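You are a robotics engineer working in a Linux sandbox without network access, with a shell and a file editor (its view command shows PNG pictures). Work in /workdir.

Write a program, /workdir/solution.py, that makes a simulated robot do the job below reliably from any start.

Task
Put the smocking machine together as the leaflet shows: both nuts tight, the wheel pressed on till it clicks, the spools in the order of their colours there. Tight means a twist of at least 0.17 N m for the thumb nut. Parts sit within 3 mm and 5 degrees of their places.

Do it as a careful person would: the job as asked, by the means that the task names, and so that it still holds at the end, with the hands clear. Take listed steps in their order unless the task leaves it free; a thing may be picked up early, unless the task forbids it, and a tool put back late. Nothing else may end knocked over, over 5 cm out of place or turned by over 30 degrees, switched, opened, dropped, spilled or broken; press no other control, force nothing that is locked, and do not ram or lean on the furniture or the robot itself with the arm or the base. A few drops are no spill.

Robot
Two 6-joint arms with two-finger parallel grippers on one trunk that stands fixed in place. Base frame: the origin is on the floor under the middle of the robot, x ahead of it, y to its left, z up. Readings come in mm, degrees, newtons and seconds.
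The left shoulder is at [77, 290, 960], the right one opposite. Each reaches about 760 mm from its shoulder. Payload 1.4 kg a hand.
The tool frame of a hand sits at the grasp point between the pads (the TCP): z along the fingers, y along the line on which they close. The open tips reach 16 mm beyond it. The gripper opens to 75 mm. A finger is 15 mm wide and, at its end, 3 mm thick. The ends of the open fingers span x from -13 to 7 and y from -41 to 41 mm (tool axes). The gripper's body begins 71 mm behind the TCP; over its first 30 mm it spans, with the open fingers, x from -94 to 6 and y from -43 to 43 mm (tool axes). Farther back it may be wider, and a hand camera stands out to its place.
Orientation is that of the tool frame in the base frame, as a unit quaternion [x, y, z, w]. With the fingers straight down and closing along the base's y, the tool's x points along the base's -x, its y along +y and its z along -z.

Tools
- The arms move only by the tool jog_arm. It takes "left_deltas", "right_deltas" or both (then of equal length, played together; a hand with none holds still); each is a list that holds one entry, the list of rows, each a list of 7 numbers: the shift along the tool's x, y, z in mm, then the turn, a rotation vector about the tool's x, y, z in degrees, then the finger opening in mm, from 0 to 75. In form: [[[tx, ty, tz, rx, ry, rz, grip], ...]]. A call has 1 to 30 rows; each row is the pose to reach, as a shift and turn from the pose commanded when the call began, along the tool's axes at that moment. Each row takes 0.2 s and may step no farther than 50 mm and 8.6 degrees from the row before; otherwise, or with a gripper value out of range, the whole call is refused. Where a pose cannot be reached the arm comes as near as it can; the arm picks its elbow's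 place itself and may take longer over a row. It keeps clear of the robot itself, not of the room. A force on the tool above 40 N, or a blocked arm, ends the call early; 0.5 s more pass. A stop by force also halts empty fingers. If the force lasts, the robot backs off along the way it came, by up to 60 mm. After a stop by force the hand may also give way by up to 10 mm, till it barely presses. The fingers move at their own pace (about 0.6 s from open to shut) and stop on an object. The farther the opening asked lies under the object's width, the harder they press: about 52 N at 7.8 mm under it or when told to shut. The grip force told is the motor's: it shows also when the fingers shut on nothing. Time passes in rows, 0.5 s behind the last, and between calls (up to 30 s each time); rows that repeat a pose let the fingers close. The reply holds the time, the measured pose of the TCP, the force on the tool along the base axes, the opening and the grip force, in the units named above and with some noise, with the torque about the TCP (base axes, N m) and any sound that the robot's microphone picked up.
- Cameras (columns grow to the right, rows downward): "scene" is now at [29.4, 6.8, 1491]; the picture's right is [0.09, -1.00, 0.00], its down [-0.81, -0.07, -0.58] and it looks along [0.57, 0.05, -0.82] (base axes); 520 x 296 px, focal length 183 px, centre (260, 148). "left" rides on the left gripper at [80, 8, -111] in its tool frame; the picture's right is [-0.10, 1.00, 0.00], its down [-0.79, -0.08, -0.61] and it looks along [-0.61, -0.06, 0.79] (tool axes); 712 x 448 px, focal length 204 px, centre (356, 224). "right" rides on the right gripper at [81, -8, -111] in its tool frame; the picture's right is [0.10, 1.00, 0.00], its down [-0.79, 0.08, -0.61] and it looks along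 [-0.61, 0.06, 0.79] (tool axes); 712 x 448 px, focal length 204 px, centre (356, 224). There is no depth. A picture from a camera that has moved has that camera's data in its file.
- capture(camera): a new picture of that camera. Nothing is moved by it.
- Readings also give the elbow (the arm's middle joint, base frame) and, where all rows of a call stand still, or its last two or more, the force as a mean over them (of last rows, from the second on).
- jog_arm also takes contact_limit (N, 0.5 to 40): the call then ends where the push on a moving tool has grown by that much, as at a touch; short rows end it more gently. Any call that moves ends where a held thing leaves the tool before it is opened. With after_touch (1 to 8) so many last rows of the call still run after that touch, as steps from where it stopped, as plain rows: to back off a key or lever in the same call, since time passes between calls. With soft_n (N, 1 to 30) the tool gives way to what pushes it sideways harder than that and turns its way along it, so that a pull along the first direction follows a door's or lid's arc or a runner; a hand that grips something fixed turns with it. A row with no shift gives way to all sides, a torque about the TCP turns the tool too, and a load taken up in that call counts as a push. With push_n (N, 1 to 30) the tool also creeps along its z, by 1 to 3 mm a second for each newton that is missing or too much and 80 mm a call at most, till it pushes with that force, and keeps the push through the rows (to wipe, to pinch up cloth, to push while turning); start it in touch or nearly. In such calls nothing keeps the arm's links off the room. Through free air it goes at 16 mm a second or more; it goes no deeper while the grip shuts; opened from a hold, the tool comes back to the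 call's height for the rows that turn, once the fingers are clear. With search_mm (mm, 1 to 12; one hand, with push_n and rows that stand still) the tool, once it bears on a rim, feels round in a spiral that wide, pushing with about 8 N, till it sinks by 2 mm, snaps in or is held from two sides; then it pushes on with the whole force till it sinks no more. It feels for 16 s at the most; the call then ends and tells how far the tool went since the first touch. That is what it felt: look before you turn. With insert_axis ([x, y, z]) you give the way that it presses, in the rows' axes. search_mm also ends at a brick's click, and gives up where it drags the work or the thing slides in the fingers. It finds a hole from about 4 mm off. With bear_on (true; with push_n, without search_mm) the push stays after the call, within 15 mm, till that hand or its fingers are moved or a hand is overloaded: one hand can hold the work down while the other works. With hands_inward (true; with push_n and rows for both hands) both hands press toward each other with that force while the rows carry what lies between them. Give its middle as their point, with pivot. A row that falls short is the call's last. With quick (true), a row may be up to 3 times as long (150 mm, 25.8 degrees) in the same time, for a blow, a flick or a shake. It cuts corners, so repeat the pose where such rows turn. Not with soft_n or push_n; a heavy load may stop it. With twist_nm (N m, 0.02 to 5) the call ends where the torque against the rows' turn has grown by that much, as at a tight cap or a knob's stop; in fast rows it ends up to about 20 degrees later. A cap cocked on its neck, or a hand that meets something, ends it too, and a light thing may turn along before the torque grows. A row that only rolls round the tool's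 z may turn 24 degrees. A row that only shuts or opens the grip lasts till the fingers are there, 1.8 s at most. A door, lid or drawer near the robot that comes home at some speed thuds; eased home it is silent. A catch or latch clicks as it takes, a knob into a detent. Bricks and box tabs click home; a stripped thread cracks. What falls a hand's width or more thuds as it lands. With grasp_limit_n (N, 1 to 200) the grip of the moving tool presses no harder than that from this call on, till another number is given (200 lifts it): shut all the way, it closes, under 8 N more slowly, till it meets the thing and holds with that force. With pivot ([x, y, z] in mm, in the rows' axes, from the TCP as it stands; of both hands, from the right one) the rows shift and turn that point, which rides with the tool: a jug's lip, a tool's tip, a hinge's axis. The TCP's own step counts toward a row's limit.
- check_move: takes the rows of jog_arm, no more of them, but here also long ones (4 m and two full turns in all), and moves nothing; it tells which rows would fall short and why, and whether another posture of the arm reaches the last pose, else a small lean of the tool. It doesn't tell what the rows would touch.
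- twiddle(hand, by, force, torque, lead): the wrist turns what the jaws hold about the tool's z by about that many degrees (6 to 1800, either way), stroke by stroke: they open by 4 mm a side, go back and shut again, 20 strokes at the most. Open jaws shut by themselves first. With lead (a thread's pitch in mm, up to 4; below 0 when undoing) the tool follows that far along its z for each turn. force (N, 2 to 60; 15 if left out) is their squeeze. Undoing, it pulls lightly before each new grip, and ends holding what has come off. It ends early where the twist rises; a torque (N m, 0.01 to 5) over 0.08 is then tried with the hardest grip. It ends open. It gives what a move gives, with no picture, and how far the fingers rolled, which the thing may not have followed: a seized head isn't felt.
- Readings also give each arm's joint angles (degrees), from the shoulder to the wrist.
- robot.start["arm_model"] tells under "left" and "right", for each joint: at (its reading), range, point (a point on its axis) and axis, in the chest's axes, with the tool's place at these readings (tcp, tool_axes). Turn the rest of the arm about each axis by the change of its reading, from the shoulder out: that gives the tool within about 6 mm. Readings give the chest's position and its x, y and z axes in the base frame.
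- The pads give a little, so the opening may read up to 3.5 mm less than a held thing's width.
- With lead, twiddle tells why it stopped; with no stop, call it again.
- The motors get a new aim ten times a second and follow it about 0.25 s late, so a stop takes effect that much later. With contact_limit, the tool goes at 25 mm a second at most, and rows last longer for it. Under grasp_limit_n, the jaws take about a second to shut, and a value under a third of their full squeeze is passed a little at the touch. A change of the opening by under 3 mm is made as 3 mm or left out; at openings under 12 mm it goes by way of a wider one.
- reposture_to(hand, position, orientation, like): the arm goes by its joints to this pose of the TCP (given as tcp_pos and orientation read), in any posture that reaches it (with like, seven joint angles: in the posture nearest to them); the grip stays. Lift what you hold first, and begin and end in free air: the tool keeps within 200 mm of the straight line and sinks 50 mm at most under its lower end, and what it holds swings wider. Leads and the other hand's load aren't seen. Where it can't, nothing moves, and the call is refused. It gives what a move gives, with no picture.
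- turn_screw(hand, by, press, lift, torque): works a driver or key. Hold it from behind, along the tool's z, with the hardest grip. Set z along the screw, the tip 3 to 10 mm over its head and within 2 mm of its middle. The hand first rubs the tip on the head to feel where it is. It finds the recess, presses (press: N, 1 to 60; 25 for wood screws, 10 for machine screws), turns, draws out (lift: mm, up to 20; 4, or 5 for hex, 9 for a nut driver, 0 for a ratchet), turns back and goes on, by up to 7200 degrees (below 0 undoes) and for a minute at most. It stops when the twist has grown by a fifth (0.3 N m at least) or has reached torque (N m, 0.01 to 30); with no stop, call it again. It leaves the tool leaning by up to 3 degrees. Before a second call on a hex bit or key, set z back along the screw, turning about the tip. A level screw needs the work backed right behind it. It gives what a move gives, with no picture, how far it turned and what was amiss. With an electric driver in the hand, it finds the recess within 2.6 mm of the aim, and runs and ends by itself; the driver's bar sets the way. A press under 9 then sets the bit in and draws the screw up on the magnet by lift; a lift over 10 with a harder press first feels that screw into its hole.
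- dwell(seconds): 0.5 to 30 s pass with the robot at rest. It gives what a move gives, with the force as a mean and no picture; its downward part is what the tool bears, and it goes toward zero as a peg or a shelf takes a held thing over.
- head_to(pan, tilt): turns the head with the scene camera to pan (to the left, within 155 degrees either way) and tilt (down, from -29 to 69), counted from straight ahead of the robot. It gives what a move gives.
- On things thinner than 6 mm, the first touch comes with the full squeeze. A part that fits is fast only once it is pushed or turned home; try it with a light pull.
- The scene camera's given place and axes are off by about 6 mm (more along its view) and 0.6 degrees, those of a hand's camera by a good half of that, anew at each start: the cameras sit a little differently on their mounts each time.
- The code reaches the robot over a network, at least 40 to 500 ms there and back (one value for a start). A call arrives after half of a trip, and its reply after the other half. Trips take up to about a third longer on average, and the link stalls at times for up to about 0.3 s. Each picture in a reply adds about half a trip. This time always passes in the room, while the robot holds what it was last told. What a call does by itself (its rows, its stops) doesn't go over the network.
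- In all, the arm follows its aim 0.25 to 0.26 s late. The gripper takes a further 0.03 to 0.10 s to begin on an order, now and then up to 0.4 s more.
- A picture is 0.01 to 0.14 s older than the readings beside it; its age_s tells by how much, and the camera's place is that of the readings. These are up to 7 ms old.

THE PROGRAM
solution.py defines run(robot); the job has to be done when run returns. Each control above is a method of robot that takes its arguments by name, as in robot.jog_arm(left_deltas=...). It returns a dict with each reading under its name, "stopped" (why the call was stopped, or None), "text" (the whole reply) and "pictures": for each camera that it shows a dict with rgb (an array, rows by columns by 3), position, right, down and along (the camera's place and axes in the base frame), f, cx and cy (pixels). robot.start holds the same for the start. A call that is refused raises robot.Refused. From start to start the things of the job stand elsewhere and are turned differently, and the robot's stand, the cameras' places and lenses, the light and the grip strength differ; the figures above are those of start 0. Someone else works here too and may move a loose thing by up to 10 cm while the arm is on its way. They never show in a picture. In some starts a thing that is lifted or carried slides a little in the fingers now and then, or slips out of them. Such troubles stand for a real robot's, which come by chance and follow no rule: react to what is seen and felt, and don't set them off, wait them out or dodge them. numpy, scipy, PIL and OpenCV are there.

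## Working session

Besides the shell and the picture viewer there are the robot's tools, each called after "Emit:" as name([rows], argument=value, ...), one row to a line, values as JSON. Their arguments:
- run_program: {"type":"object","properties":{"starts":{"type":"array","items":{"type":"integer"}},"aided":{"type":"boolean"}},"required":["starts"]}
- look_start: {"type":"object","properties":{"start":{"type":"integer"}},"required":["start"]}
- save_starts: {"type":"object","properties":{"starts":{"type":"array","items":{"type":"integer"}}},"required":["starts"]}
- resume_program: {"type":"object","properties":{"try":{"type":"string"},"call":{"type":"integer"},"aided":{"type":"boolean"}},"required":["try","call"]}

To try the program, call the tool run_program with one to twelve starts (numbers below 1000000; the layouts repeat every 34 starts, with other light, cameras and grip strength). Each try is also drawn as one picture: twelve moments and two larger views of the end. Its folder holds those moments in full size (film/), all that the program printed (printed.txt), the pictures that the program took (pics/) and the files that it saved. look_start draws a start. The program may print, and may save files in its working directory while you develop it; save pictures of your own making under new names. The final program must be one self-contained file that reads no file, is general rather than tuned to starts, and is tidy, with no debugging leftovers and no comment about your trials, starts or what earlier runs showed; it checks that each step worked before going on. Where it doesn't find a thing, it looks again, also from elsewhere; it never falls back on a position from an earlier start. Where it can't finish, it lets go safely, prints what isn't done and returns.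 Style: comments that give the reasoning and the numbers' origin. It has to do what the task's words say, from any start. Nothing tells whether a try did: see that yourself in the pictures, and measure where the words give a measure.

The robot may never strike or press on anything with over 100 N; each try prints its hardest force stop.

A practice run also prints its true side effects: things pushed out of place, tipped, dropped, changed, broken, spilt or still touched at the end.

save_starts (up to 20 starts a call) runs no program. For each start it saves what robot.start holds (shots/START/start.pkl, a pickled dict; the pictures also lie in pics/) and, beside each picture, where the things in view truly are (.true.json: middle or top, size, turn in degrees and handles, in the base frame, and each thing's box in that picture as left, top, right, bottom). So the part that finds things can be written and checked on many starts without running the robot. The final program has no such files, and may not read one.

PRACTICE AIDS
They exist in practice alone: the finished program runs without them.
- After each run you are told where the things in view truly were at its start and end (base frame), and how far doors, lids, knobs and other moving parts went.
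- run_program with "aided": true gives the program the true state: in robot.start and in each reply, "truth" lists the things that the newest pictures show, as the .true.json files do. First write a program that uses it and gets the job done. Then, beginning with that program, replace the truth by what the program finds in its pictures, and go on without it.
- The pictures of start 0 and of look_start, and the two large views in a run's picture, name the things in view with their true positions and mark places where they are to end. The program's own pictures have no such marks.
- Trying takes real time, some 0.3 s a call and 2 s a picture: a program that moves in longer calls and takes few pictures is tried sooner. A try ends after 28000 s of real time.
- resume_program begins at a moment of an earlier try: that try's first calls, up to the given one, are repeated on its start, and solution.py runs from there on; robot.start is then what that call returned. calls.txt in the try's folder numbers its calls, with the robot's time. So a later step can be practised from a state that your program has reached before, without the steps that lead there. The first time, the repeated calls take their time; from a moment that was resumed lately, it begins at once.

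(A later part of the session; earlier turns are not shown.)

```bash
cd /workdir; cat src/n_search.py src/o_job.py
```

```text
from m_wheel import *
# ----------------------------------------------------------------------------
# Looking about
# ----------------------------------------------------------------------------

GAZE = rot(Y, -15) @ Z  # in the tool frame: the camera's line that passes well in front of the open fingertips
# Spots to look at, for the left and the right hand: first round the board, then along the table's far parts.
SURVEY = ([(-150, 60), (20, 60), (20, 250), (20, 440), (-150, 440), (-150, 250)], [(-150, -130), (-150, -330), (30, -330), (20, -130)])
OUTSKIRTS = ([(-70, 150), (-200, 160), (-190, 540), (-60, 350), (90, 540), (150, 330), (140, 110)],
             [(-70, -40), (-200, -30), (-70, -240), (-180, -490), (50, -490), (150, -300), (140, -90)])


def viewpoint(arm, spot, relief, height=VIEW_HEIGHT, tilts=(-15, -5, 5, 15, 30)):
    """The cost and the joint angles of the easiest posture at that height from which the camera faces the spot."""
    best = np.inf, None
    for azimuth, tilt in itertools.product(range(-90, 91, 15), tilts):
        R = pointing(0 * Z, azimuth, tilt)[:3, :3]
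        ray, offset = R @ GAZE, R @ arm.mount[:3, 3]
        tool = pose(spot + ray * (height + offset[2] - spot[2]) / ray[2] - offset, R)
        q = arm.joints(tool)
        cost = ((tilt - tilts[1]) / 20) ** 2 + (q[5] / 50) ** 2 + (max(25 - spare(q), 0) / 10) ** 2
        if spare(q) > 3 and cost < best[0] and HAND_CLOUD.clearance(relief, tool, FULL_OPENING, wider=12) > 4:
            best = cost, q
    return best


def use(arm, arms):
    """Gets the other arm out of this one's way."""
    for other in arms:
        if other is not arm:
            other.park()
    return arm


def visit(arm, arms, spots, **options):
    """Views of those spots that the arm can face."""
    views, relief = [], arm.world.relief()
    for spot in spots:
        q = viewpoint(arm, spot, relief, **options)[1]
        if q is not None:
            use(arm, arms).travel(q, FULL_OPENING)
            views.append(arm.look())
    return [view for view in views if view.located]


def nearer(arms, spot, **options):
    relief = arms[0].world.relief()
    return min(arms, key=lambda arm: viewpoint(arm, spot, relief, **options)[0] + norm(apply(arm.site, shoulder(arm.side)) - spot) / 100)


def look_round(arms, spot):
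    """Three views of what lies within some 150 mm of a spot."""
    spot = np.r_[spot[:2], MAT]
    return visit(nearer(arms, spot), arms, spot + circle(0 * Z, Z, 65, 3)[0])


def survey(arms, spots):
    return [view for arm, mine in zip(arms, spots) for view in visit(arm, arms, [np.r_[spot, MAT] for spot in mine])]


def search(arms, views=()):
    """Looks for the lost parts: round where they were, then all over the board, then beyond it."""
    world, views = arms[0].world, list(views)
    for spots in (None, SURVEY, OUTSKIRTS):
        if spots and world.lost():
            views += survey(arms, spots)
        for thing in [] if spots else world.lost():
            views += [] if thing.T is None else look_round(arms, thing.T[:3, 3])
        check_loose(views, world)
        place_lost(views, world)
    return views


def calibrate(arm):
    """Finds the camera's mount and, from a first view of the board, the arm's errors."""
    for x, y, azimuth in ((-110, 170, -25), (-80, 120, -40), (-130, 240, 0)):
        arm.travel(arm.joints(pointing((x, y * arm.side, 880), azimuth * arm.side, 5)).clip(*JOINT_RANGE.T))
        if arm.find_mount() and arm.look().located:
            return
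    raise Trouble("the %s hand's camera does not make out its fingers and the board" % arm.name)


def find_world(robot):
    """The board and the leaflet, from the scene camera."""
    for pan, tilt in ((0, 52), (-15, 46), (15, 46), (0, 62), (0, 38)):
        robot.head_to(pan=pan, tilt=tilt)
        view = View(robot.capture(camera="scene")["pictures"]["scene"])
        board = find_board(view)
        if board is not None:
            world = World(inv(board))
            view.T = locate_camera(view, world.bodies(), world.site @ view.told, belief(15, 1.0)).T
            leaflet = find_leaflet(view)
            if leaflet is not None:
                world.scenery = [(LEAFLET, leaflet)]
                return world
    raise Trouble("the board and the leaflet are not in sight")


def read_leaflet(arms, views):
    """The spools' colours as the leaflet has them, from a close view of its drawing."""
    world = arms[0].world
    for height, aside in ((900, 0), (925, 0), (900, 40), (900, -40), (880, 0)):
        T = world.scenery[0][1]
        spot, options = apply(T, on_leaflet([DRAWN_THREADS[2] + (aside, 0)]))[0], dict(height=height, tilts=(30, 40, 50))
        for view in visit(nearer(arms, spot, **options), arms, [spot], **options):
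            others = world.machine() + [thing.body for thing in world.loose()]
            T = fit_thing(views + [view], LEAFLET, T, T, belief((10, 10, 2), (0.5, 0.5, 3)), others, (6, 4, 3, 2, 1.4, 1, 0.8)).T
            world.scenery = [(LEAFLET, T)]
            colours = drawn_colours(view, T)
            if colours is not None:
                return colours
    raise Trouble("the leaflet's drawing can't be read")
from n_search import *
# ----------------------------------------------------------------------------
# The job
# ----------------------------------------------------------------------------

ATTEMPTS = 8  # for each place


class Job:
    def __init__(self, robot):
        self.robot, self.arms, self.places = robot, [Arm(robot, "left"), Arm(robot, "right")], places()
        self.world = self.drawn = None

    def prepare(self):
        """Finds the board, the leaflet and all parts. Those that lie oddly get a closer look."""
        for arm in self.arms:
            arm.park()
        world = self.world = find_world(self.robot)
        views = []
        for arm in self.arms:
            arm.site, arm.world = world.site, world
        for arm, spots in zip(self.arms, SURVEY):
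            calibrate(use(arm, self.arms))
            views += visit(arm, self.arms, [np.r_[spot, MAT] for spot in spots])
        place_lost(views, world)
        self.drawn = read_leaflet(self.arms, views)
        for thing in world.loose():
            thing.lost = thing.leaning or not thing.kind.upright(thing.T)
        if world.lost():
            search(self.arms, views)

    def spool_order(self):
        """The spools as they belong on the pins, from the left."""
        spools = [thing for thing in self.world.things if thing.kind is SPOOL]
        for spool in spools:
            spool.lost |= spool.colour is None
        if any(spool.colour is None for spool in spools):
            raise Trouble("a spool is missing")
        return [spools[k] for k in match_colours(self.drawn, [spool.colour for spool in spools])]

    def part_for(self, place):
        things = [thing for thing in self.world.loose() if thing.kind is place.kind]
        if place.kind is SPOOL:
            right = self.spool_order()[PIN_Y.index(place.T[1, 3])]
            things = [thing for thing in things if thing is right] or ([] if right.lost else things)
        if not things:
            raise Trouble("the part for the %s is missing" % place.name)
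        return min(things, key=lambda thing: norm(thing.T[:3, 3] - place.T[:3, 3]))

    def pick_up(self, thing, move):
        trace("=====", thing.kind.name, thing.T[:3, 3], move.arm.name, "%.1f" % move.cost, "to", move.left[:3, 3], "call", self.robot.n)  # DEV
        take(use(move.arm, self.arms), thing, move)
        lift(move.arm)
        check_hold(move.arm)

    def clear_away(self, things):
        """Carries the first of these parts that a hand can get at to a free spot."""
        for thing in things:
            relief = self.world.relief(but=thing)
            start = Station(thing.kind, thing.T).rate(self.arms, relief).check(relief)
            if np.isfinite(start.costs).any():
                move = move_aside(start, self.arms, self.world.relief())
                self.pick_up(thing, move)
                put_down(move.arm, move.left)
                return

    def nearest(self, points, but=None):
        """The loose parts within a hand's width of these points, the nearest first."""
        distance = {t: min(norm((t.T[:3, 3] - p)[:2]) for p in points) for t in self.world.loose() if t is not but}
        return sorted((t for t in distance if distance[t] < 90), key=distance.get)

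    def bring(self, place):
        """Brings the right part into the place, by way of stops on the mat if need be. Returns the arm that holds it."""
        world, thing = self.world, self.part_for(place)
        for other in world.loose():
            if other is not thing and world.level(other.T[None, :3, 3])[0] == BASE:
                self.clear_away([other])
        for _ in range(4):
            goal = place.station(world)
            try:
                move = next_move(thing, goal, self.arms, world.relief(but=thing))
            except Trouble:
                self.clear_away(self.nearest([thing.T[:3, 3], goal.T[:3, 3]], but=thing))
                raise
            likeness = inv(world.base[1]) @ move.left
            self.pick_up(thing, move)
            if move.end is goal:
                seat(move.arm, place, likeness)
                thing.T, thing.fitted, place.thing = shifted(world.base[1] @ likeness, -place.way * place.short), True, thing
                return move.arm
            put_down(move.arm, move.left)
        raise Trouble("the %s gets no nearer to its place" % thing.kind.name)

    def fit_wheel(self, place):
        left, right = self.arms
        if place.thing is None:
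            left.heard = right.heard = ""
            self.bring(place)
        if right.thing is not place.thing:  # it sits on its spigot, but only the right hand can press it from there
            if left.thing:
                release(left)
            relief = self.world.relief(but=place.thing)
            station = Station(WHEEL, place.thing.T, -Y * 10).rate([right], relief).check(relief)
            move = Move([right], station, station)
            if not np.isfinite(move.cost):
                raise Trouble("the right hand can't get at the wheel")
            take(use(right, self.arms), place.thing, move)
        if not clicked(left, right):
            press_wheel(right, left)
        place.thing.T = self.world.base[1] @ place.T
        centre_roller(right, place)
        release(right)
        if sits([right.look()], self.world, place.thing) is False:
            raise Trouble("the wheel does not sit right")

    def fill(self, place):
        if place.kind is WHEEL:
            self.fit_wheel(place)
        elif place.thing is None:
            arm = self.bring(place)
            release(arm)
            views = [arm.look()]
            if sits(views, self.world, place.thing) is False:
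                views += look_round(self.arms, place.T[:3, 3])
                if sits(views, self.world, place.thing) is False:
                    unfit(views, self.world, place)
                    raise Trouble("the %s does not sit right" % place.name)
        if place.kind is NUT:
            strokes = plan_strokes(self.arms, place)
            use(strokes.arm, self.arms)
            tighten(strokes, place)
        place.done = True

    def free_hands(self):
        """Each hand lets go where that is safe: a part in its place stays there, any other goes onto the mat."""
        for arm in self.arms:
            thing = arm.thing
            if thing:
                arm.send(arm.ease())
            if thing and arm.width < 3:
                thing.held, thing.lost, arm.thing, arm.load = False, not thing.fitted, None, 0.0
                if thing.lost:
                    thing.T = arm.tool() @ arm.grasp
            elif thing and thing.fitted:
                release(arm)
            elif thing:
                lift(arm)
                start = Station(thing.kind, arm.tool() @ arm.grasp)
                start.costs = np.full((1, *start.tools.shape[:2]), np.inf)
                start.costs[0, 0, arm.hold] = 0
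                put_down(arm, move_aside(start, [arm], self.world.relief()).left)
            elif arm.opening == 0 and arm.width > 3:
                arm.send(arm.ease())
                arm.set_fingers(min(arm.width + 11, FULL_OPENING))

    def inspect(self, spots):
        """Looks at the machine, and opens those places anew whose parts can be put right without undoing others.
        Returns the places whose parts are seen amiss."""
        views = survey(self.arms, spots)
        amiss = [place for place in self.places if place.thing and sits(views, self.world, place.thing) is False]
        for place in amiss:
            later = self.places[self.places.index(place):]
            on_top = place.kind is SPOOL or all(p.thing is None or p.kind is place.kind for p in later)
            if on_top and place.kind is not WHEEL and not (place.kind is NUT and place.thing.T[2, 3] < place.T[2, 3] + 5.5):
                unfit(views, self.world, place)
        return views, amiss

    def recover(self, place):
        """Takes stock after something went wrong. If it keeps going wrong, no loose part's place is trusted."""
        self.free_hands()
        for thing in self.world.loose() if place.failures % 4 == 0 else []:
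            thing.lost = True
            thing.T = None
        views = self.inspect(([(-10, 70)], [(-10, -70)]))[0]
        check_loose(views, self.world)
        if self.world.lost():
            search(self.arms, views)

    def assemble(self):
        troubled = None
        while not all(place.done for place in self.places):
            try:
                if troubled:
                    self.recover(troubled)
                troubled = next(place for place in self.places if not place.done)
                self.fill(troubled)
                print("fitted:", troubled.name)
                trace("DONE", troubled.name, self.robot.n, self.robot.last["clock"])  # DEV
                troubled = None
            except Trouble as trouble:
                print("%s: %s" % (troubled.name, trouble))
                trace("TROUBLE", troubled.name, trouble, self.robot.n, self.robot.last["clock"])  # DEV
                troubled.failures += 1
                if troubled.failures >= ATTEMPTS:
                    raise

    def check(self):
        """The last look at the whole machine. Returns what is amiss; places that can be put right are open again."""
        views, amiss = self.inspect(([(-10, 70), (-60, 30)], [(-60, -30), (-10, -90)]))
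        pins = [place for place in self.places if place.kind is SPOOL]
        colours = [place.thing and thread_colour(views, self.world, place.thing) for place in pins]
        if all(colour is not None for colour in colours):
            for place, colour in zip(pins, colours):
                place.thing.colour = colour
            for place, spool in zip(pins, self.spool_order()):
                if place.thing is not spool:
                    amiss.append(place)
                    unfit(views, self.world, place)
        return amiss

    def leave(self):
        """Lets go of whatever is held and takes both hands clear."""
        for step in [self.free_hands] * 2 + [arm.park for arm in self.arms] * 2:
            try:
                step()
            except Trouble as trouble:
                print("while leaving:", trouble)


def run(robot):
    robot = Rec(robot)  # DEV
    job, amiss = Job(robot), []
    robot.job = job  # DEV
    try:
        job.prepare()
        for _ in range(3):
            job.assemble()
            amiss = job.check()
            if all(place.done for place in job.places):
                break
    except (Trouble, robot.Refused) as trouble:
        print("giving up:", trouble)
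    job.leave()
    undone = [place.name for place in job.places if place in amiss or not place.done]
    print("not done: " + ", ".join(undone) if undone else "the machine is put together")
    robot.judge(job)  # DEV
```

```bash
cd /workdir; cat src/e_find.py dev/harness.py
```

```text
from e_view import *
# ----------------------------------------------------------------------------
# Finding parts: patches that stand out from the surface under them, then the kind and pose that explain their edges
# ----------------------------------------------------------------------------

TABLE_TOP = np.array([[-228.0, -590.0], [300.0, 650.0]])  # where parts are looked for: the free part of the table


def paint(labels, view, corners, value):
    """Fills the outline of a convex body into a picture of labels."""
    local = apply(inv(view.T), corners)
    front, behind = local[local[:, 2] >= 5], local[local[:, 2] < 5]
    if len(front):  # what lies behind the camera is cut off
        cuts = [a + (b - a) * (a[2] - 5) / (a[2] - b[2]) for a in front for b in behind]
        local = np.vstack([front] + cuts)
        uv = view.centre + view.f * local[:, :2] / local[:, 2:]
        cv2.fillConvexPoly(labels, cv2.convexHull(np.round(uv).astype(np.int32)), value)


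def surfaces(view, world):
    """For each pixel the number of the bare surface that it should show (1 table, 2 mat, ...), else 0."""
    labels = np.zeros(view.size[::-1], np.uint8)
    paint(labels, view, box_corners((*TABLE_TOP[0] + 2, TABLE), (*TABLE_TOP[1], TABLE)), 1)
    floors = world.floors()
    for number, (solid, T) in enumerate(floors, 2):
        lo, hi = solid.corners.min(0), solid.corners.max(0)
        inset = 5.5 if number == 2 else 1.0  # the mat has a wooden rim
        paint(labels, view, apply(T, solid.corners), 0)
        paint(labels, view, apply(T, box_corners((*lo[:2] + inset, hi[2]), (*hi[:2] - inset, hi[2]))), number)
    for shape, T in world.bodies() + [(s, view.T @ T) for s, T in view.riders]:
        for solid in shape.solids:
            if not any(solid is floor for floor, _ in floors):
                paint(labels, view, apply(T, solid.corners), 0)
    kernel = np.ones((5, 5), np.uint8)
    return np.where(cv2.erode(labels, kernel) == cv2.dilate(labels, kernel), labels, 0)


def oddness(view, world):
    """For each pixel whether it differs from the surface round it: from -1 (no) to 1 (yes), 0 where there is no telling."""
    labels = surfaces(view, world)
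    tone, odd = view.tone * np.float32([1, 2, 2]), np.zeros(labels.shape, np.float32)
    for number in np.unique(labels[labels > 0]):
        mine = labels == number
        usual = np.median(tone[mine], axis=0)
        for limit in (0.3, 0.15):  # wood grain and soft shadows stay under 0.15
            weight = (mine * (0.01 + (np.linalg.norm(tone - usual, axis=2) < limit))).astype(np.float32)
            usual = cv2.blur(tone * weight[..., None], (61, 61)) / (cv2.blur(weight, (61, 61))[..., None] + 1e-6)
        odd[mine] = np.clip((np.linalg.norm(tone - usual, axis=2)[mine] - 0.18) / 0.1, -1, 1)
    return odd


def sharpness(view, points):
    """Pixels per mm at these points; 0 outside the picture."""
    uv, depth = view.project(points)
    return view.inside(uv, 6) * (depth > 20) * view.f / np.linalg.norm(points - view.T[:3, 3], axis=-1)


def patches(views, world):
    """Places where the views agree that something lies that is not known, the plainest first."""
    x, y = np.meshgrid(*[np.arange(lo, hi, 2.0) for lo, hi in TABLE_TOP.T], indexing="ij")
    grid = np.stack([x, y, x], -1)
    grid[..., 2] = world.level(grid) + 4
    bare = world.relief().height(grid, 0) < grid[..., 2]
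    total, weights = 0, 0
    for view in views:
        view.odd = oddness(view, world)
        uv = view.project(grid)[0]
        weight = bare * sharpness(view, grid).clip(0, 1.5) ** 3
        total = total + weight * sample(np.maximum(view.odd, 0), uv)
        weights = weights + weight * sample(np.abs(view.odd), uv)
    mean = cv2.GaussianBlur(total, (0, 0), 2.5) / (cv2.GaussianBlur(weights, (0, 0), 2.5) + 0.05)
    mean *= cv2.GaussianBlur(np.float32(bare), (0, 0), 2.5)
    patches.map = mean  # DEV
    peaks = (mean == cv2.dilate(mean, np.ones((5, 5)))) & (mean > 0.4)
    _, _, stats, middles = cv2.connectedComponentsWithStats(np.uint8(mean > 0.5))
    for column, row in middles[1:][stats[1:, cv2.CC_STAT_AREA] > 150]:  # a long part's peak may be far from its middle
        peaks[int(row), int(column)] = True
    return grid[peaks][distinct(mean[peaks], grid[peaks], 11, 30)] if peaks.any() else []


def best_views(views, point, others, count):
    """The views that show the surroundings of a point largest and least hidden."""
    near = point + box_corners((-9, -9, 0), (9, 9, 10))
    worth = np.array([(sharpness(v, near).clip(0, 1.3) * ~v.hidden(near, others)).mean() for v in views])
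    return [views[k] for k in np.argsort(-worth)[:count] if worth[k] > max(0.3, 0.4 * worth.max())]


def close_up(view, spot, radius):
    """What lies round a spot, redrawn at one pixel a mm as if the camera looked straight at it."""
    eye = view.T[:3, 3]
    R = swing(view.T[:3, 2], spot - eye) @ view.T[:3, :3]
    u, v = np.meshgrid(*[np.arange(-radius, radius) + 0.5] * 2)
    uv = view.project(spot + u[..., None] * R[:, 0] + v[..., None] * R[:, 1])[0]
    rgb = cv2.GaussianBlur(view.rgb, (0, 0), 0.35 * view.f / view.project(spot)[1])
    near = View(dict(rgb=sample(rgb, uv), position=eye, right=R[:, 0], down=R[:, 1], along=R[:, 2], f=norm(spot - eye), cx=radius, cy=radius))
    near.riders = [(shape, inv(near.T) @ view.T @ T) for shape, T in view.riders]
    near.odd = sample(view.odd, uv) * view.inside(uv)
    return near


def postures(kind, spot, world):
    """The ways in which a part may lie at a spot, as (pose, leaning). Next to a step it may lean on that, tipped
    over one of its own edges."""
    ways = circle(0 * Z, Z, 1.0, 24)[0]
    levels = world.level(spot + ways * 24)
    uphill, found = unit((levels - levels.mean()) @ ways), []
    for rest in kind.rests:
        period = 0 if kind.round and abs(rest[2, 2]) > 0.9 else 180 if len(kind.flips) > 1 else 360
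        reach = np.linalg.norm((kind.corners @ rest.T)[:, :2], axis=1).max()
        for yaw in np.linspace(0, period, int(np.radians(period) * reach / 4.5) + 1, endpoint=False):
            R = rot(Z, yaw)
            found += [(kind.resting(R @ rest, *spot[:2], level), False) for level in np.unique(levels)]
            for side, lean in itertools.product((R @ X, -R @ X, R @ Y, -R @ Y) if period else [uphill], (14, 30, 44)):
                if side @ uphill > 0.3:
                    found.append((kind.resting(rot(np.cross(side, Z), lean) @ R @ rest, *spot[:2], levels.min()), True))
    return found


def silhouette(view, shape, T):
    mask = np.zeros(view.size[::-1], np.uint8)
    for solid in shape.solids:
        paint(mask, view, apply(T, solid.corners), 1)
    return mask


def best_shift(views, kind, T, reach=16):
    """The score of the level shift of the pose T that agrees best with close-ups, and the shifted pose."""
    shifts = np.zeros(((reach + 1) ** 2, 3))
    shifts[:, :2], score = np.mgrid[-reach:reach + 1:2, -reach:reach + 1:2].reshape(2, -1).T, 0
    for view in views:
        points, tangents, weights = view.edges([(kind.shape, T)])
        uv, normal = view.normals(points, tangents)
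        k = np.round(np.arctan2(normal[:, 1], normal[:, 0]) * DIRECTIONS / np.pi).astype(int) % DIRECTIONS
        moves = view.project(T[:3, 3] + shifts)[0] - view.project(T[:3, 3])[0]
        at = np.round(uv + moves[:, None]).clip(0, view.size - 1).astype(int)
        score = score + (view.edge_maps(1.4)[k, at[..., 1], at[..., 0]] - 0.07) @ weights
        covered = cv2.matchTemplate(np.pad(view.odd, reach), np.float32(silhouette(view, kind.shape, T)), cv2.TM_CCORR)
        score = score + 0.02 * sample(covered, moves[None] + reach)[0]
    return score.max(), shifted(T, shifts[score.argmax()])


def resting_belief(leaning, doubt):
    """What is known of a part's pose before it is looked at: lying flat fixes its height and tilt."""
    return belief((doubt, doubt, 1.5 if leaning else 0.15), (6, 6, 2 * doubt) if leaning else (0.4, 0.4, 2 * doubt))


class Offer:
    """One explanation of a patch. Its score counts the pixels of edge that are found, less a third for each that
    should be, and a twentieth for each pixel of its area that stands out."""

    def __init__(self, views, kind, T, leaning, others):
        fit = fit_thing(views, kind.shape, T, T, resting_belief(leaning, 4), others, (3, 2, 1.3, 0.9))
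        masks = [silhouette(view, kind.shape, fit.T) > 0 for view in views]
        covered = sum(view.odd[mask].sum() for view, mask in zip(views, masks))
        self.kind, self.T, self.leaning, self.share = kind, fit.T, leaning, fit.share
        self.odd = covered / max(sum(mask.sum() for mask in masks), 1)
        self.score = (fit.found - fit.visible / 3 + covered / 20) / len(views) * (0.9 if leaning else 1)

    def rests(self, world, relief):
        """Whether a part can lie so: it touches what is under it, and is not inside anything but a thin peg."""
        cloud = apply(self.T, self.kind.cloud)
        above = cloud[:, 2] - relief.height(cloud, 0)
        if self.leaning:
            return (above < -2).mean() < 0.04 and (cloud[:, 2] - relief.height(cloud, 2))[cloud[:, 2] > cloud[:, 2].min() + 4].min() < 3
        return (above < -2).mean() < 0.08 and np.abs(world.level(self.T[:3, 3] + box_corners((-3, -3, 0), (3, 3, 0))) - cloud[:, 2].min()).min() < 1.5


def explain(views, world, spot, kinds):
    """What may lie at a spot, the best offer first."""
    others, relief = world.bodies(), world.relief()
    radius = int(max(np.linalg.norm(kind.corners, axis=1).max() for kind in kinds)) + 26
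    views = [close_up(view, spot, radius) for view in best_views(views, spot, others, 4)]
    if not views:
        return []
    others = [(shape, T) for shape, T in others if any(norm(apply(T, s.middle) - spot) < s.radius + 120 for s in shape.solids)]
    guesses = [(*best_shift(views[:3], kind, T), kind, leaning) for kind in kinds for T, leaning in postures(kind, spot, world)]
    guesses.sort(key=lambda guess: -guess[0])
    offers = [Offer(views, kind, T, leaning, others) for kind, leaning in itertools.product(kinds, (False, True))
              for score, T, *_ in [g for g in guesses if g[2] is kind and g[3] == leaning][:5] if score > max(0, 0.55 * guesses[0][0])]
    return sorted((offer for offer in offers if offer.rests(world, relief)), key=lambda offer: -offer.score)


def shade(view, points):
    """The logarithm of the red, green and blue at these points; the 8 keeps the grain of dark areas down."""
    return np.log(sample(view.rgb, view.project(points)[0][None])[0] + 8.0)


def thread_colour(views, world, spool):
    """The colour of a spool's thread. It is taken against the grey mat, since each camera has its own cast."""
    round_it = circle(0 * Z, Z, 1.0, 36)[0]
    normals = np.tile(round_it, (5, 1)) @ spool.T[:3, :3].T
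    points = apply(spool.T, np.vstack([round_it * 11.2 + Z * z for z in (-8, -4, 0, 4, 8)]))
    colours = []
    for view in views:
        facing = (normals * unit(view.T[:3, 3] - points)).sum(1) * sharpness(view, points) > 0.25
        seen = points[facing & ~view.hidden(points, world.bodies())]
        mat = view.rgb[surfaces(view, world) == 2] if len(seen) else []
        if len(mat) > 1000:
            colours.append(shade(view, seen) - np.log(np.median(mat, axis=0) + 8))
    return np.median(np.vstack(colours), axis=0) if colours else None


def check_loose(views, world):
    """Marks the loose parts as lost that the views should show well and don't. Returns them."""
    gone = []
    for thing in world.loose():
        others = world.bodies(but=thing)
        near = [view for view in best_views(views, thing.T[:3, 3], others, 3) if sharpness(view, thing.T[:3, 3]) > 0.6]
        if near:
            fit = fit_thing(near, thing.kind.shape, thing.T, thing.T, resting_belief(thing.leaning, 1.5), others, (2, 1.3, 0.9))
            if fit.visible > 70 and fit.share < 0.5: trace("  weak", thing.kind.name, thing.T[:3, 3], "%.2f %d" % (fit.share, fit.visible))  # DEV
            if fit.visible > 70 and fit.share < 0.3:
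                gone.append(thing)
    for thing in gone:
        thing.lost = True
    return gone


def check_holders(views, world):
    """Looks for lost parts in the board's rack, cradle and stand."""
    for kind, T in HOLDERS:
        thing = next((t for t in world.lost() if t.kind is kind), None)
        if thing and all(norm(t.T[:3, 3] - T[:3, 3]) > 15 for t in world.loose()):
            others = world.bodies()
            starts = [T @ pose(Z * slid) for slid in ((0, -6, 6, -12, 12) if kind in (DRIVE_ROLLER, TOP_ROLLER) else (0,))]
            near = best_views(views, T[:3, 3], others, 4)
            fit = best_fit([fit_thing(near, kind.shape, start, start, belief((1, 1.5, 0.3), 0.5), others) for start in starts])
            trace("holder", kind.name, "%.2f %d" % (fit.share, fit.found), gap(fit.T, T))  # DEV
            if fit.share > 0.5 and fit.found > 100:
                thing.T, thing.lost, thing.leaning = fit.T, False, False


def place_lost(views, world):
    """Gives the lost parts their places, as far as the views show them. A part that is found hides its own patch
    and edges from the search for the next."""
    def accept(offer):
        mine = [t for t in world.lost() if t.kind is offer.kind]
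        if mine and offer.rests(world, world.relief()):
            thing, others = min(mine, key=lambda t: 0 if t.T is None else norm(t.T[:3, 3] - offer.T[:3, 3])), world.bodies()
            thing.T = fit_thing(best_views(views, offer.T[:3, 3], others, 4), thing.kind.shape, offer.T, offer.T,
                                resting_belief(offer.leaning, 1.5), others, (1.5, 1, 0.8)).T
            thing.lost, thing.leaning = False, offer.leaning
            found.append(thing)
            trace("found", thing.kind.name, thing.T[:3, 3], thing.T[2, :3], offer.leaning, "%d %.2f %.2f" % (offer.score, offer.share, offer.odd))  # DEV

    def taken(spot):
        return any(np.linalg.norm((apply(t.T, t.kind.cloud) - spot)[:, :2], axis=1).min() < 5 for t in found)

    check_holders(views, world)
    found = []
    for least_score in (70, 45):  # a part's outline scores 55 or more, shadows and the board's corners under 45
        doubtful = []
        for spot in patches(views, world) if world.lost() else []:
            kinds = [kind for kind in PARTS if any(t.kind is kind for t in world.lost())]
            for offer in explain(views, world, spot, kinds)[:1] if kinds and not taken(spot) else []:
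                if offer.score > 70 and offer.share > 0.6 and offer.odd > 0.5:
                    accept(offer)
                elif offer.score > least_score and offer.share > 0.5 and offer.odd > -0.1:
                    doubtful.append(offer)
        for offer in sorted(doubtful, key=lambda offer: -offer.score):
            accept(offer)
    for thing in found:
        if thing.kind is SPOOL:
            thing.colour = thread_colour(views, world, thing)
import sys,pickle,time,traceback,os
import numpy as np, cv2
NAMES={'cheek':'slotted cheek','spool':'gathering spool'}
class Rec:
    """wraps robot: counts calls, records them; truth (aided runs) is used for logging only"""
    def __init__(s,robot,n0=0):
        s._r=robot; s.start=robot.start; s.Refused=robot.Refused; s.n=n0; s.log=[]; s.truth=None; s.notes=[]; s.last=dict(robot.start); s.B=None; s.t0=time.time(); s.job=None; s.recent=[]
        s.note(robot.start)
    def note(s,r):
        if r.get('truth'):
            s.truth=r['truth']; s.recent=(s.recent+[r['truth']])[-12:]
            for t in s.truth:
                if s.B is None and t['name']=='top roller': s.B=np.array([t['centre'][0]-70,t['centre'][1]+250,0])
    def __getattr__(s,name):
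        if name.startswith('_'): raise AttributeError(name)
        f=getattr(s._r,name)
        def call(**k):
            s.n+=1
            try: r=f(**k)
            except s.Refused as e:
                s.log.append((s.n,name,k,{'refused':str(e)})); raise
            q=dict(r); q.pop('text',None)
            if q.get('pictures'): q['pictures']={c:{a:b for a,b in p.items() if a!='rgb'} for c,p in q['pictures'].items()}
            s.log.append((s.n,name,k,q)); s.last.update(r); s.note(r)
            if r.get('heard') or r.get('stopped'): open('trace.txt','a').write('!! call %d %s %s\n'%(s.n,r.get('heard'),r.get('stopped')))
            if s.n%100==0: s.save()
            return r
        return call
    def save(s):
        pickle.dump((s.log,s.notes),open('log.pkl','wb'))
    def true(s,kind,T,yaw=False):
        if not s.truth or s.B is None: return '#%d'%s.n
        c=kind.corners; p=T[:3,:3]@((c.min(0)+c.max(0))/2)+T[:3,3]
        m=[t for t in s.truth if t['name']==NAMES.get(kind.name,kind.name)]
        if not m: return '#%d T?'%s.n
        t=min(m,key=lambda t:np.linalg.norm(t['centre']-s.B-p)); d=t['centre']-s.B-p
        return '#%d T(%.1f %.1f %.1f)'%(s.n,*d)+(' yaw %d tilt %d'%(t['yaw'],t['tilt']) if yaw else '')
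    def held(s,arm,view,free):
        s.notes.append(dict(n=s.n,arm=arm.name,kind=arm.thing.kind.name,T=view.T,mount=arm.mount,gripped=arm.gripped,width=arm.width,free=free,base=arm.world.base[1],
            things=[(t.kind.name,t.T,t.fitted) for t in arm.world.things if not (t.held or t.lost)],B=s.B))
    def judge(s,job):
        s.save()
        out='clock %.0f calls %d real %.0f cpu %.0f'%(s.last['clock'],s.n,time.time()-s.t0,time.process_time())
        if s.truth and s.B is not None:
            L=[t for tr in s.recent[-4:][::-1] for t in tr]
            b=[t for t in L if t['name'].endswith('base')]
            if b:
                b=b[0]; a=np.radians(b['yaw']+90); R=np.array([[np.cos(a),-np.sin(a),0],[np.sin(a),np.cos(a),0],[0,0,1]]); o=np.r_[b['centre'][:2],0]
                out+=' base %s yaw %s'%((o-s.B)[:2],b['yaw']); worst=[]
                for p in job.places:
                    c=p.kind.corners; q=R@(p.T[:3,:3]@((c.min(0)+c.max(0))/2)+p.T[:3,3])+o
                    m=[t for t in L if t['name']==NAMES.get(p.kind.name,p.kind.name)]
                    if not m: worst.append((99,p.name,None)); continue
                    t=min(m,key=lambda t:np.linalg.norm(t['centre']-q)); d=t['centre']-q
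                    worst.append((np.linalg.norm(d),p.name,t['tilt'])); open('trace.txt','a').write('JUDGE %s %s yaw %s tilt %s\n'%(p.name,d.round(1),t['yaw'],t['tilt']))
                out+=' worst '+', '.join('%s %.1f'%(n,d) for d,n,_ in sorted(worst,key=lambda w:-w[0])[:3])
        print(out); open('trace.txt','a').write('END '+out+'\n')
    def show(s,view,things,others=(),T=None,r=56):
        T=things[0][1] if T is None else T
        c=things[0][0].corners(); c=T[:3,:3]@((c.min(0)+c.max(0))/2)+T[:3,3]; sc=3
        c=view.project(c)[0]; x0=int(np.clip(c[0]-r,0,view.size[0]-2*r)); y0=int(np.clip(c[1]-r,0,view.size[1]-2*r))
        im=cv2.resize(view.rgb[y0:y0+2*r,x0:x0+2*r,::-1],None,fx=sc,fy=sc,interpolation=cv2.INTER_CUBIC)
        uv=np.round((view.project(view.edges(things,others)[0])[0]-[x0,y0]+.5)*sc-.5).astype(int); uv=uv[((uv>=0)&(uv<2*r*sc)).all(1)]
        im[uv[:,1],uv[:,0]]=(0,255,255); im=np.ascontiguousarray(im[::-1,::-1]); cv2.putText(im,str(s.n),(3,14),0,.5,(0,255,255),1)
        cv2.imwrite('dbg_%04d.jpg'%s.n,im,[cv2.IMWRITE_JPEG_QUALITY,92])
```

```bash
cd /workdir; cat dev/p1.py; echo ------; cat dev/p3.py; echo -----; cat dev/ed.py; cat build.py
```

```text
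from truthlib import *
import time,o_job,i_plan
class Stub:
    def __init__(s,n): s.start=pickle.load(open(f'/workdir/shots/{n}/start.pkl','rb'))
def setup(s,seed=None):
    tr=truth(s); B=board_of(tr); job=Job(Stub(s)); w=job.world=World(inv(B)); w.things=things_of(tr,B)
    rng=np.random.default_rng(seed)
    for a in job.arms:
        a.site,a.world=w.site,w
        if seed is not None: a.error[:6]=rng.normal(0,1,6).clip(-1.7,1.7)*DOUBT[:6]*0.8
    return job,w
if __name__=='__main__':
  seed=int(sys.argv[1]) or None
  for s in map(int,sys.argv[2:]) if sys.argv[2:] else range(34):
    job,w=setup(s,seed and seed*100+s); out=[]; t0=time.time()
    for place in job.places:
        th=min([t for t in w.loose() if t.kind is place.kind],key=lambda t:norm(t.T[:3,3]-place.T[:3,3]))
        txt=''
        for hop in range(5):
            goal=place.station(w)
            try: m=next_move(th,goal,job.arms,w.relief(but=th))
            except Trouble:
                st=Station(th.kind,th.T).rate(job.arms,w.relief(but=th)).check(w.relief(but=th))
                txt+='!FAIL(%s start %s goal %s)'%(place.name,np.isfinite(st.costs).sum((1,2)),np.isfinite(goal.costs).sum((1,2))); th.T=place.T; break
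            if not hop: txt+='%.0f'%m.cost
            txt+=m.arm.name[0]; th.T=m.left
            if m.end is goal: break
        th.fitted=True; out.append(txt)
    print(s,' '.join(out),'%.0fs'%(time.time()-t0),flush=True)
------
from p1 import *
for s,kind in ((2,STRAP),(15,NUT)):
    job,w=setup(s,100+s)
    for th in w.things:
        if th.kind is kind:
            relief=w.relief(but=th); g=Station(kind,th.T)
            likely=(g.tools[...,2,2]<-0.35)&(np.abs(g.tools[...,2,1])<0.55); like,grasp=np.nonzero(likely); tools=g.tools[like,grasp]
            c=g.clearance(relief,tools,grasp); sp=np.max([spare(a.joints(np.array([tools,shifted(tools,g.way)]))).min(0) for a in job.arms],0)
            print(s,th.T[:3,3],rotvec(th.T),'clear',(c>=0).sum(),'reach',(sp>2).sum(),'best clr reachable %.1f'%c[sp>2].max(), [(t.kind.name,(t.T[:3,3]-th.T[:3,3]).round()) for t in w.things if t is not th and norm(t.T[:3,3]-th.T[:3,3])<70])
-----
def sub(f,a,b,n=1):
    f='/workdir/src/'+f+'.py' if '/' not in f else f
    s=open(f).read(); assert s.count(a)>=1,(f,a); assert n!=1 or s.count(a)==1,(f,a,s.count(a)); open(f,'w').write(s.replace(a,b))
def cut(f,a,b,new):
    """replace from marker a up to (not incl.) marker b (None: end)"""
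    f='/workdir/src/'+f+'.py'
    s=open(f).read(); assert s.count(a)==1,(f,a,s.count(a)); i=s.index(a); j=len(s) if b is None else s.index(b,i+1)
    open(f,'w').write(s[:i]+new+s[j:])
import sys,re,glob
dev='dev' in sys.argv[1:]
parts=[]
for f in sorted(glob.glob('/workdir/src/[a-z]_*.py'),key=lambda f:f.replace('e_view','e_a')):
    lines=[l for l in open(f).read().split('\n') if not re.match(r'from [a-z]_\w+ import \*',l) and (dev or not l.endswith('# DEV'))]
    parts.append('\n'.join(lines).strip('\n'))
s=re.sub(r'\n{4,}','\n\n\n','\n\n\n'.join(parts))+'\n'
if dev: s+='\n\n'+open('/workdir/dev/harness.py').read()+''.join('\n'+open(a).read() for a in sys.argv[2:])
open('/workdir/solution.py','w').write(s); compile(s,'s','exec'); print(len(s.split('\n')),'lines')
```

Emit:
run_program(starts=[103,109,123], aided=true)

```text
start 103: the program ran to its end; ended at 980 s after 397 calls; force stops 0; side effects: none; picture: runs/030_start103/film.png
truly, at the start (base frame, mm): slotted cheek middle [510.0, 285.0, 793.0], turned -90.0 degrees; bearing block middle [435.0, 275.0, 756.0], turned 103.0 degrees; top strap middle [298.0, 40.0, 753.0], turned 103.0 degrees; slotted cheek middle [510.0, 215.0, 793.0], turned -90.0 degrees; bearing block middle [330.0, 470.0, 747.0], turned 126.0 degrees; top strap middle [353.0, -104.0, 753.0], turned 147.0 degrees; drive roller middle [460.0, -260.0, 767.0], turned 180.0 degrees; top roller middle [530.0, -250.0, 767.0], turned 180.0 degrees; gathering spool middle [330.0, 200.0, 764.0], turned -90.0 degrees; gathering spool middle [400.0, 427.0, 755.0], turned 174.0 degrees; gathering spool middle [444.0, 171.0, 764.0], turned 173.0 degrees; gathering spool middle [458.0, 391.0, 764.0], turned -108.0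 degrees; gathering spool middle [308.0, 292.0, 764.0], turned -147.0 degrees; thumb nut middle [347.0, -198.0, 756.0], turned 102.0 degrees; thumb nut middle [262.0, -271.0, 751.0], turned 63.0 degrees; hand wheel middle [336.0, -320.0, 773.0], turned 180.0 degrees
truly, at the end (base frame, mm): slotted cheek middle [485.0, 85.0, 795.0], turned -90.0 degrees; bearing block middle [485.0, -85.0, 800.0], turned 90.0 degrees; top strap middle [485.0, 84.0, 824.0], turned 90.0 degrees; slotted cheek middle [485.0, -85.0, 795.0], turned -90.0 degrees; bearing block middle [484.0, 85.0, 800.0], turned 90.0 degrees; top strap middle [485.0, -85.0, 824.0], turned 90.0 degrees; drive roller middle [485.0, -10.0, 787.0], turned 0.0 degrees; top roller middle [485.0, 0.0, 813.0], turned 0.0 degrees; gathering spool middle [330.0, 200.0, 764.0], turned -90.0 degrees; gathering spool middle [400.0, 427.0, 755.0], turned 174.0 degrees; gathering spool middle [444.0, 171.0, 764.0], turned 173.0 degrees; gathering spool middle [458.0, 391.0, 764.0], turned -108.0 degrees; gathering spool middle [308.0, 292.0, 764.0], turned -147.0 degrees; thumb nut middle [657.0, -26.0, 747.0], turned -123.0 degrees; thumb nut middle [261.0, -271.0, 750.0], turned 62.0 degrees; hand wheel middle [336.0, -320.0, 773.0], turned 180.0 degrees
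fitted: right cheek
fitted: left cheek
fitted: drive roller
fitted: right bearing block
fitted: left bearing block
fitted: top roller
fitted: right top strap
fitted: left top strap
right thumb nut: the right thumb nut is not seen on its stud
right thumb nut: the right thumb nut is not seen on its stud
right thumb nut: the right thumb nut is not seen on its stud
right thumb nut: the right thumb nut is not seen on its stud
right thumb nut: the right thumb nut is not seen on its stud
right thumb nut: the right thumb nut is not seen on its stud
right thumb nut: the right thumb nut is not seen on its stud
right thumb nut: the right thumb nut is not seen on its stud
giving up: the right thumb nut is not seen on its stud
not done: right thumb nut, left thumb nut, hand wheel, spool 1 from the left, spool 2 from the left, spool 3 from the left, spool 4 from the left, spool 5 from the left
clock 980 calls 397 real 1177 cpu 222

start 109: the program ran to its end; ended at 1538 s after 623 calls; force stops 0; side effects: none; picture: runs/030_start109/film.png
truly, at the start (base frame, mm): slotted cheek middle [510.0, 185.0, 793.0], turned -90.0 degrees; bearing block middle [389.0, 179.0, 756.0], turned -164.0 degrees; top strap middle [255.0, 134.0, 744.0], turned -17.0 degrees; slotted cheek middle [510.0, 115.0, 793.0], turned -90.0 degrees; bearing block middle [510.0, 270.0, 756.0], turned 30.0 degrees; top strap middle [373.0, 61.0, 753.0], turned -20.0 degrees; drive roller middle [460.0, -360.0, 767.0], turned 180.0 degrees; top roller middle [530.0, -350.0, 767.0], turned 180.0 degrees; gathering spool middle [510.0, 34.0, 764.0], turned 101.0 degrees; gathering spool middle [384.0, 280.0, 764.0], turned 41.0 degrees; gathering spool middle [330.0, 50.0,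 764.0], turned -90.0 degrees; gathering spool middle [306.0, 203.0, 764.0], turned -90.0 degrees; gathering spool middle [410.0, 222.0, 764.0], turned -76.0 degrees; thumb nut middle [360.0, -255.0, 756.0], turned -135.0 degrees; thumb nut middle [313.0, -181.0, 756.0], turned -173.0 degrees; hand wheel middle [336.0, -420.0, 773.0], turned 180.0 degrees
truly, at the end (base frame, mm): slotted cheek middle [485.0, -15.0, 795.0], turned -90.0 degrees; bearing block middle [484.0, -186.0, 800.0], turned 90.0 degrees; top strap middle [484.0, -16.0, 824.0], turned -90.0 degrees; slotted cheek middle [485.0, -185.0, 795.0], turned -89.0 degrees; bearing block middle [485.0, -15.0, 800.0], turned 90.0 degrees; top strap middle [485.0, -185.0, 824.0], turned -89.0 degrees; drive roller middle [485.0, -111.0, 787.0], turned 180.0 degrees; top roller middle [485.0, -101.0, 813.0], turned 180.0 degrees; gathering spool middle [510.0, 34.0, 764.0], turned 101.0 degrees; gathering spool middle [384.0, 280.0, 764.0], turned 41.0 degrees; gathering spool middle [330.0, 50.0, 764.0], turned -90.0 degrees; gathering spool middle [306.0, 203.0, 764.0], turned -90.0 degrees; gathering spool middle [410.0, 222.0, 764.0], turned -76.0 degrees; thumb nut middle [501.0, -185.0, 836.0], turned 160.0 degrees; thumb nut middle [439.0, -350.0, 756.0], turned -178.0 degrees; hand wheel middle [336.0, -420.0, 773.0], turned 180.0 degrees
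fitted: right cheek
fitted: left cheek
fitted: drive roller
fitted: right bearing block
fitted: left bearing block
fitted: top roller
fitted: right top strap
fitted: left top strap
fitted: right thumb nut
left thumb nut: the machine's base is not to be seen
left thumb nut: the thumb nut is not where it was
left thumb nut: the machine's base is not to be seen
left thumb nut: the machine's base is not to be seen
left thumb nut: the machine's base is not to be seen
left thumb nut: the machine's base is not to be seen
left thumb nut: the machine's base is not to be seen
left thumb nut: the machine's base is not to be seen
giving up: the machine's base is not to be seen
not done: left thumb nut, hand wheel, spool 1 from the left, spool 2 from the left, spool 3 from the left, spool 4 from the left, spool 5 from the left
clock 1538 calls 623 real 1931 cpu 241 base [0. 0.] yaw -90.0 worst hand wheel 257.7, spool 5 from the left 235.5, spool 4 from the left 199.9

start 123: the program ran to its end; ended at 2298 s after 854 calls; force stops 0; side effects: none; picture: runs/030_start123/film.png
truly, at the start (base frame, mm): slotted cheek middle [610.0, 135.0, 793.0], turned -90.0 degrees; bearing block middle [472.0, 200.0, 756.0], turned 50.0 degrees; top strap middle [351.0, 100.0, 747.0], turned 11.0 degrees; slotted cheek middle [610.0, 65.0, 793.0], turned -90.0 degrees; bearing block middle [401.0, 216.0, 756.0], turned 18.0 degrees; top strap middle [525.0, -12.0, 753.0], turned -6.0 degrees; drive roller middle [560.0, -410.0, 767.0], turned 180.0 degrees; top roller middle [630.0, -400.0, 767.0], turned 180.0 degrees; gathering spool middle [620.0, 14.0, 764.0], turned 96.0 degrees; gathering spool middle [553.0, 292.0, 755.0], turned 32.0 degrees; gathering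 spool middle [430.0, 0.0, 764.0], turned -90.0 degrees; gathering spool middle [580.0, 210.0, 764.0], turned -110.0 degrees; gathering spool middle [542.0, 341.0, 755.0], turned -122.0 degrees; thumb nut middle [506.0, -359.0, 756.0], turned -169.0 degrees; thumb nut middle [512.0, -563.0, 752.0], turned -177.0 degrees; hand wheel middle [436.0, -470.0, 773.0], turned 180.0 degrees
truly, at the end (base frame, mm): slotted cheek middle [585.0, -65.0, 795.0], turned -90.0 degrees; top strap middle [586.0, -64.0, 824.0], turned -90.0 degrees; slotted cheek middle [585.0, -235.0, 795.0], turned -90.0 degrees; bearing block middle [585.0, -65.0, 800.0], turned 90.0 degrees; top strap middle [586.0, -235.0, 824.0], turned -90.0 degrees; drive roller middle [585.0, -161.0, 787.0], turned -180.0 degrees; top roller middle [585.0, -152.0, 813.0], turned 0.0 degrees; gathering spool middle [620.0, 14.0, 764.0], turned 96.0 degrees; gathering spool middle [553.0, 292.0, 755.0], turned 32.0 degrees; gathering spool middle [430.0, 0.0, 764.0], turned -90.0 degrees; gathering spool middle [580.0, 210.0, 764.0], turned -110.0 degrees; gathering spool middle [542.0, 341.0, 755.0], turned -122.0 degrees; thumb nut middle [602.0, -235.0, 836.0], turned 111.0 degrees; thumb nut middle [410.0, -190.0, 756.0], turned -1.0 degrees; hand wheel middle [437.0, -470.0, 773.0], turned 180.0 degrees; smocking parts board middle [530.0, -150.0, 753.0], turned -90.0 degrees
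right cheek: the cheek jams
fitted: right cheek
fitted: left cheek
fitted: drive roller
right bearing block: the bearing block is not where it was
fitted: right bearing block
fitted: left bearing block
fitted: top roller
fitted: right top strap
left top strap: stopped in row 8 (right hand): the held thing left the tool; the commanded pose is now the measured one
fitted: left top strap
fitted: right thumb nut
left thumb nut: the machine's base is not to be seen
left thumb nut: the machine's base is not to be seen
left thumb nut: the machine's base is not to be seen
left thumb nut: the machine's base is not to be seen
left thumb nut: the machine's base is not to be seen
left thumb nut: the machine's base is not to be seen
left thumb nut: the machine's base is not to be seen
left thumb nut: the machine's base is not to be seen
giving up: the machine's base is not to be seen
not done: left thumb nut, hand wheel, spool 1 from the left, spool 2 from the left, spool 3 from the left, spool 4 from the left, spool 5 from the left
clock 2298 calls 854 real 2721 cpu 440
```

```bash
cd /workdir; r=runs/030_start103; awk '/DONE left top strap/{f=1} f' $r/trace.txt | head -70 | cut -c1-200
```

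```text
DONE left top strap 276 597.3
===== thumb nut [-113.05 -197.99  755.65] right 0.2 to [ 42.08 -85.17 835.49] call 276
  base 0.89 162 [ 0.35  0.44 -0.44] [ 0.95  0.28 -0.46]
look right 0.85 965 0.85 965 [-0.05 -0.57  0.1  -0.07 -0.15 -0.12]
sight thumb nut 0.82 141 [-0.06  0.23  0.06  0.35 -0.1  -0.43] #279 T(0.1 -0.2 0.3)
  base 0.91 130 [ 0.39  0.48 -0.47] [ 1.    0.32 -0.48]
look right 0.86 933 0.86 933 [-0.34  0.26  0.03  0.04 -0.08  0.04]
sight thumb nut 0.81 145 [ 0.07  0.01  0.06  0.19 -0.09 -0.03] #281 T(0.0 -0.3 0.2)
  miss [-0.41  0.43 -0.27]
  base 0.90 84 [-0.31  0.84 -0.2 ] [ 0.3   0.68 -0.22]
look right 0.84 889 0.84 889 [-0.11  0.16 -0.05  0.04 -0.09 -0.07]
sight thumb nut 0.73 135 [-0.12  0.27  0.04  0.09 -0.17 -0.  ] #283 T(0.2 -0.5 0.2)
  width 23.8 24.6 [0.34 0.42 0.87]
  base 0.97 53 [-0.    0.86  0.18] [0.6  0.7  0.16]
look right 0.85 960 0.85 960 [ 0.2   0.33  0.16 -0.03 -0.15  0.09]
  hold 0.74 101 alt 0.75 104 [-0.4 -0.4  0.5  0.5 -0.4 -0. ] [-0.2 -0.1  0.   0.1 -0.1 -0. ] 23.8 [-0.6  0.7 -4.1] #286 T(-0.4 -0.5 0.4)
  base 0.75 756 [-0.19  0.23  0.11] [0.41 0.07 0.1 ]
look right 0.81 1240 0.71 2841 [ 0.86 -1.28 -0.06 -0.05  0.37 -0.1 ]
  hold 0.65 90 alt 0.71 98 [-0.9 -0.5  1.1 -1.6  2.7  0. ] [ 0.1  0.1  0.3 -0.2  0.3  0. ] 23.8 [-0.8 -0.6 -0.1] #288 T(-1.7 -0.3 -0.3)
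  base 0.75 696 [0.05 0.1  0.18] [ 0.65 -0.06  0.17]
look right 0.81 1231 0.72 2914 [ 0.36 -0.2   0.29  0.05  0.25  0.04]
  hold 0.65 90 alt 0.71 97 [-0.9 -0.5  1.1 -1.6  2.8  0. ] [-0.  -0.   0.1 -0.   0.1  0. ] 23.8 [ 7.   3.2 -0.4] #290 T(-1.3 0.0 0.3)
  base 0.75 712 [0.06 0.09 0.21] [ 0.66 -0.07  0.2 ]
look right 0.80 1184 0.72 2810 [-0.1   0.25  0.01 -0.05  0.12 -0.02]
  hold 0.61 84 [-0.   0.   0.2 -0.1  0.2  0. ] 23.8 [-0.4 -0.7  0.1] #292 T(-1.4 -0.1 0.5)
  rim 8.7 [0. 0. 0.] 6.0 [-0.4 -0.7  0.1] [0.26 0.19 0.04]
  base 0.75 718 [0.04 0.1  0.2 ] [ 0.65 -0.06  0.19]
look right 0.80 1193 0.72 2821 [-0.37 -0.25  0.32 -0.06  0.17 -0.03]
  hold 0.62 85 [ 0.   0.   0.2 -0.1  0.2  0. ] 23.8 [-8.6 -3.9 -1.3] #294 T(-1.2 -0.0 0.0)
  seat 6.5 [-8.6 -3.9 -1.3]
  base 0.75 740 [0.02 0.14 0.15] [ 0.62 -0.02  0.13]
look right 0.80 1240 0.71 2887 [-0.34 -0.33  0.28 -0.09  0.25  0.09]
sits thumb nut 0.21 174 [ 0.55  0.23  0.34 -0.34  1.22 -0.  ] [ 42.08 -85.17 842.09]
strokes right 25 -1.0 95 -45 2.761147882978846
  base 0.86 654 [-0.61  0.32 -0.08] [-0.01  0.16 -0.09]
look right 0.89 742 0.79 2246 [-0.31 -0.32 -0.22  0.04 -0.02 -0.  ]
  base 0.87 666 [-0.14 -0.01  0.04] [-0.14  0.15 -0.06]
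look right 0.86 784 0.78 2319 [-0.35 -0.76 -0.51 -0.06  0.02 -0.04]
nut 0.33 [ 0.84 -0.15  6.14] #302 T(154.8 59.1 -94.6) yaw -123 tilt 180
TROUBLE right thumb nut the right thumb nut is not seen on its stud 302 652.3
  base 0.83 790 [-0.04 -0.3   0.06] [-0.05 -0.14 -0.03]
look left 0.85 1912 0.80 3196 [ 0.36  0.17 -0.07  0.04 -0.02 -0.02]
  base 0.81 564 [ 0.59 -0.21  0.06] [ 0.58 -0.05 -0.03]
look right 0.80 843 0.73 2191 [ 0.01 -0.05  0.04  0.03  0.05  0.14]
sits cheek 0.79 130 [ 0.37 -0.41  4.12 -0.31 -1.04  0.54] [ 25.54 -85.06 752.99]
sits cheek 0.82 222 [-0.96  0.38  0.47  0.48  0.64  0.46] [ 25.62  84.94 752.99]
sits drive roller 0.71 292 [-1.45  1.55  8.7  -1.12 -0.    0.21] [ 25.58  -0.06 786.99]
sits bearing block 0.73 91 [ 0.34 -0.17 -0.07 -1.03  0.27  0.56] [ 25.54 -85.06 799.99]
sits bearing block 0.57 103 [-1.26  0.54 -0.18  0.5  -0.02 -0.03] [ 25.62  84.94 799.99]
sits top roller 0.73 546 [-1.06  0.79  8.18  0.62 -0.    0.41] [ 25.58  -0.06 812.99]
sits top strap 0.91 219 [-0.04  0.16  0.29 -0.22 -0.68 -0.45] [ 25.54 -85.06 824.29]
sits top strap 0.80 258 [ 0.02 -0.37 -0.06  0.72 -0.44 -0.29] [ 25.62  84.94 824.29]
sits thumb nut 0.21 127 [-1.49  1.56 -0.37 -1.    0.85  0.  ] [ 42.04 -85.07 842.09]
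strokes right 25 -1.0 95 -45 2.7604277214780386
  base 0.86 647 [-0.72  0.25 -0.06] [-0.14  0.2  -0.09]
look right 0.89 752 0.79 2272 [-0.16 -0.58 -0.64  0.01 -0.02  0.01]
  base 0.87 665 [-0.04 -0.06  0.03] [-0.18  0.14 -0.06]
look right 0.86 775 0.78 2289 [-0.45 -0.31 -0.33 -0.06  0.   -0.05]
nut 0.28 [0.2  0.86 7.87] #312 T(155.6 58.0 -96.4) yaw -123 tilt 180
TROUBLE right thumb nut the right thumb nut is not seen on its stud 312 685.0
  base 0.81 766 [ 0.09 -0.35  0.05] [-0.05 -0.15 -0.04]
look left 0.85 1926 0.80 3180 [ 0.39  0.67  0.04  0.   -0.04  0.05]
  base 0.83 572 [ 0.68 -0.22  0.06] [ 0.54 -0.02 -0.03]
look right 0.80 852 0.73 2164 [ 0.11  0.24 -0.13  0.08 -0.02  0.12]
sits cheek 0.79 127 [ 0.19 -0.57  4.18 -0.42 -0.85  0.64] [ 25.49 -85.04 752.99]
sits cheek 0.76 223 [-0.96  0.37  0.69  0.42  0.39  0.47] [ 25.58  84.96 752.99]
sits drive roller 0.72 292 [-1.51  1.25  8.84 -1.48 -0.    0.08] [ 25.54  -0.04 786.99]
sits bearing block 0.72 90 [ 0.02 -0.18 -0.04 -0.99 -0.26  0.26] [ 25.49 -85.04 799.99]
sits bearing block 0.60 103 [-1.17  0.56 -0.1   0.2  -0.49  0.06] [ 25.58  84.96 799.99]
sits top roller 0.71 554 [-1.42  0.76  8.63  0.84  0.01  0.57] [ 25.54  -0.04 812.99]
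```

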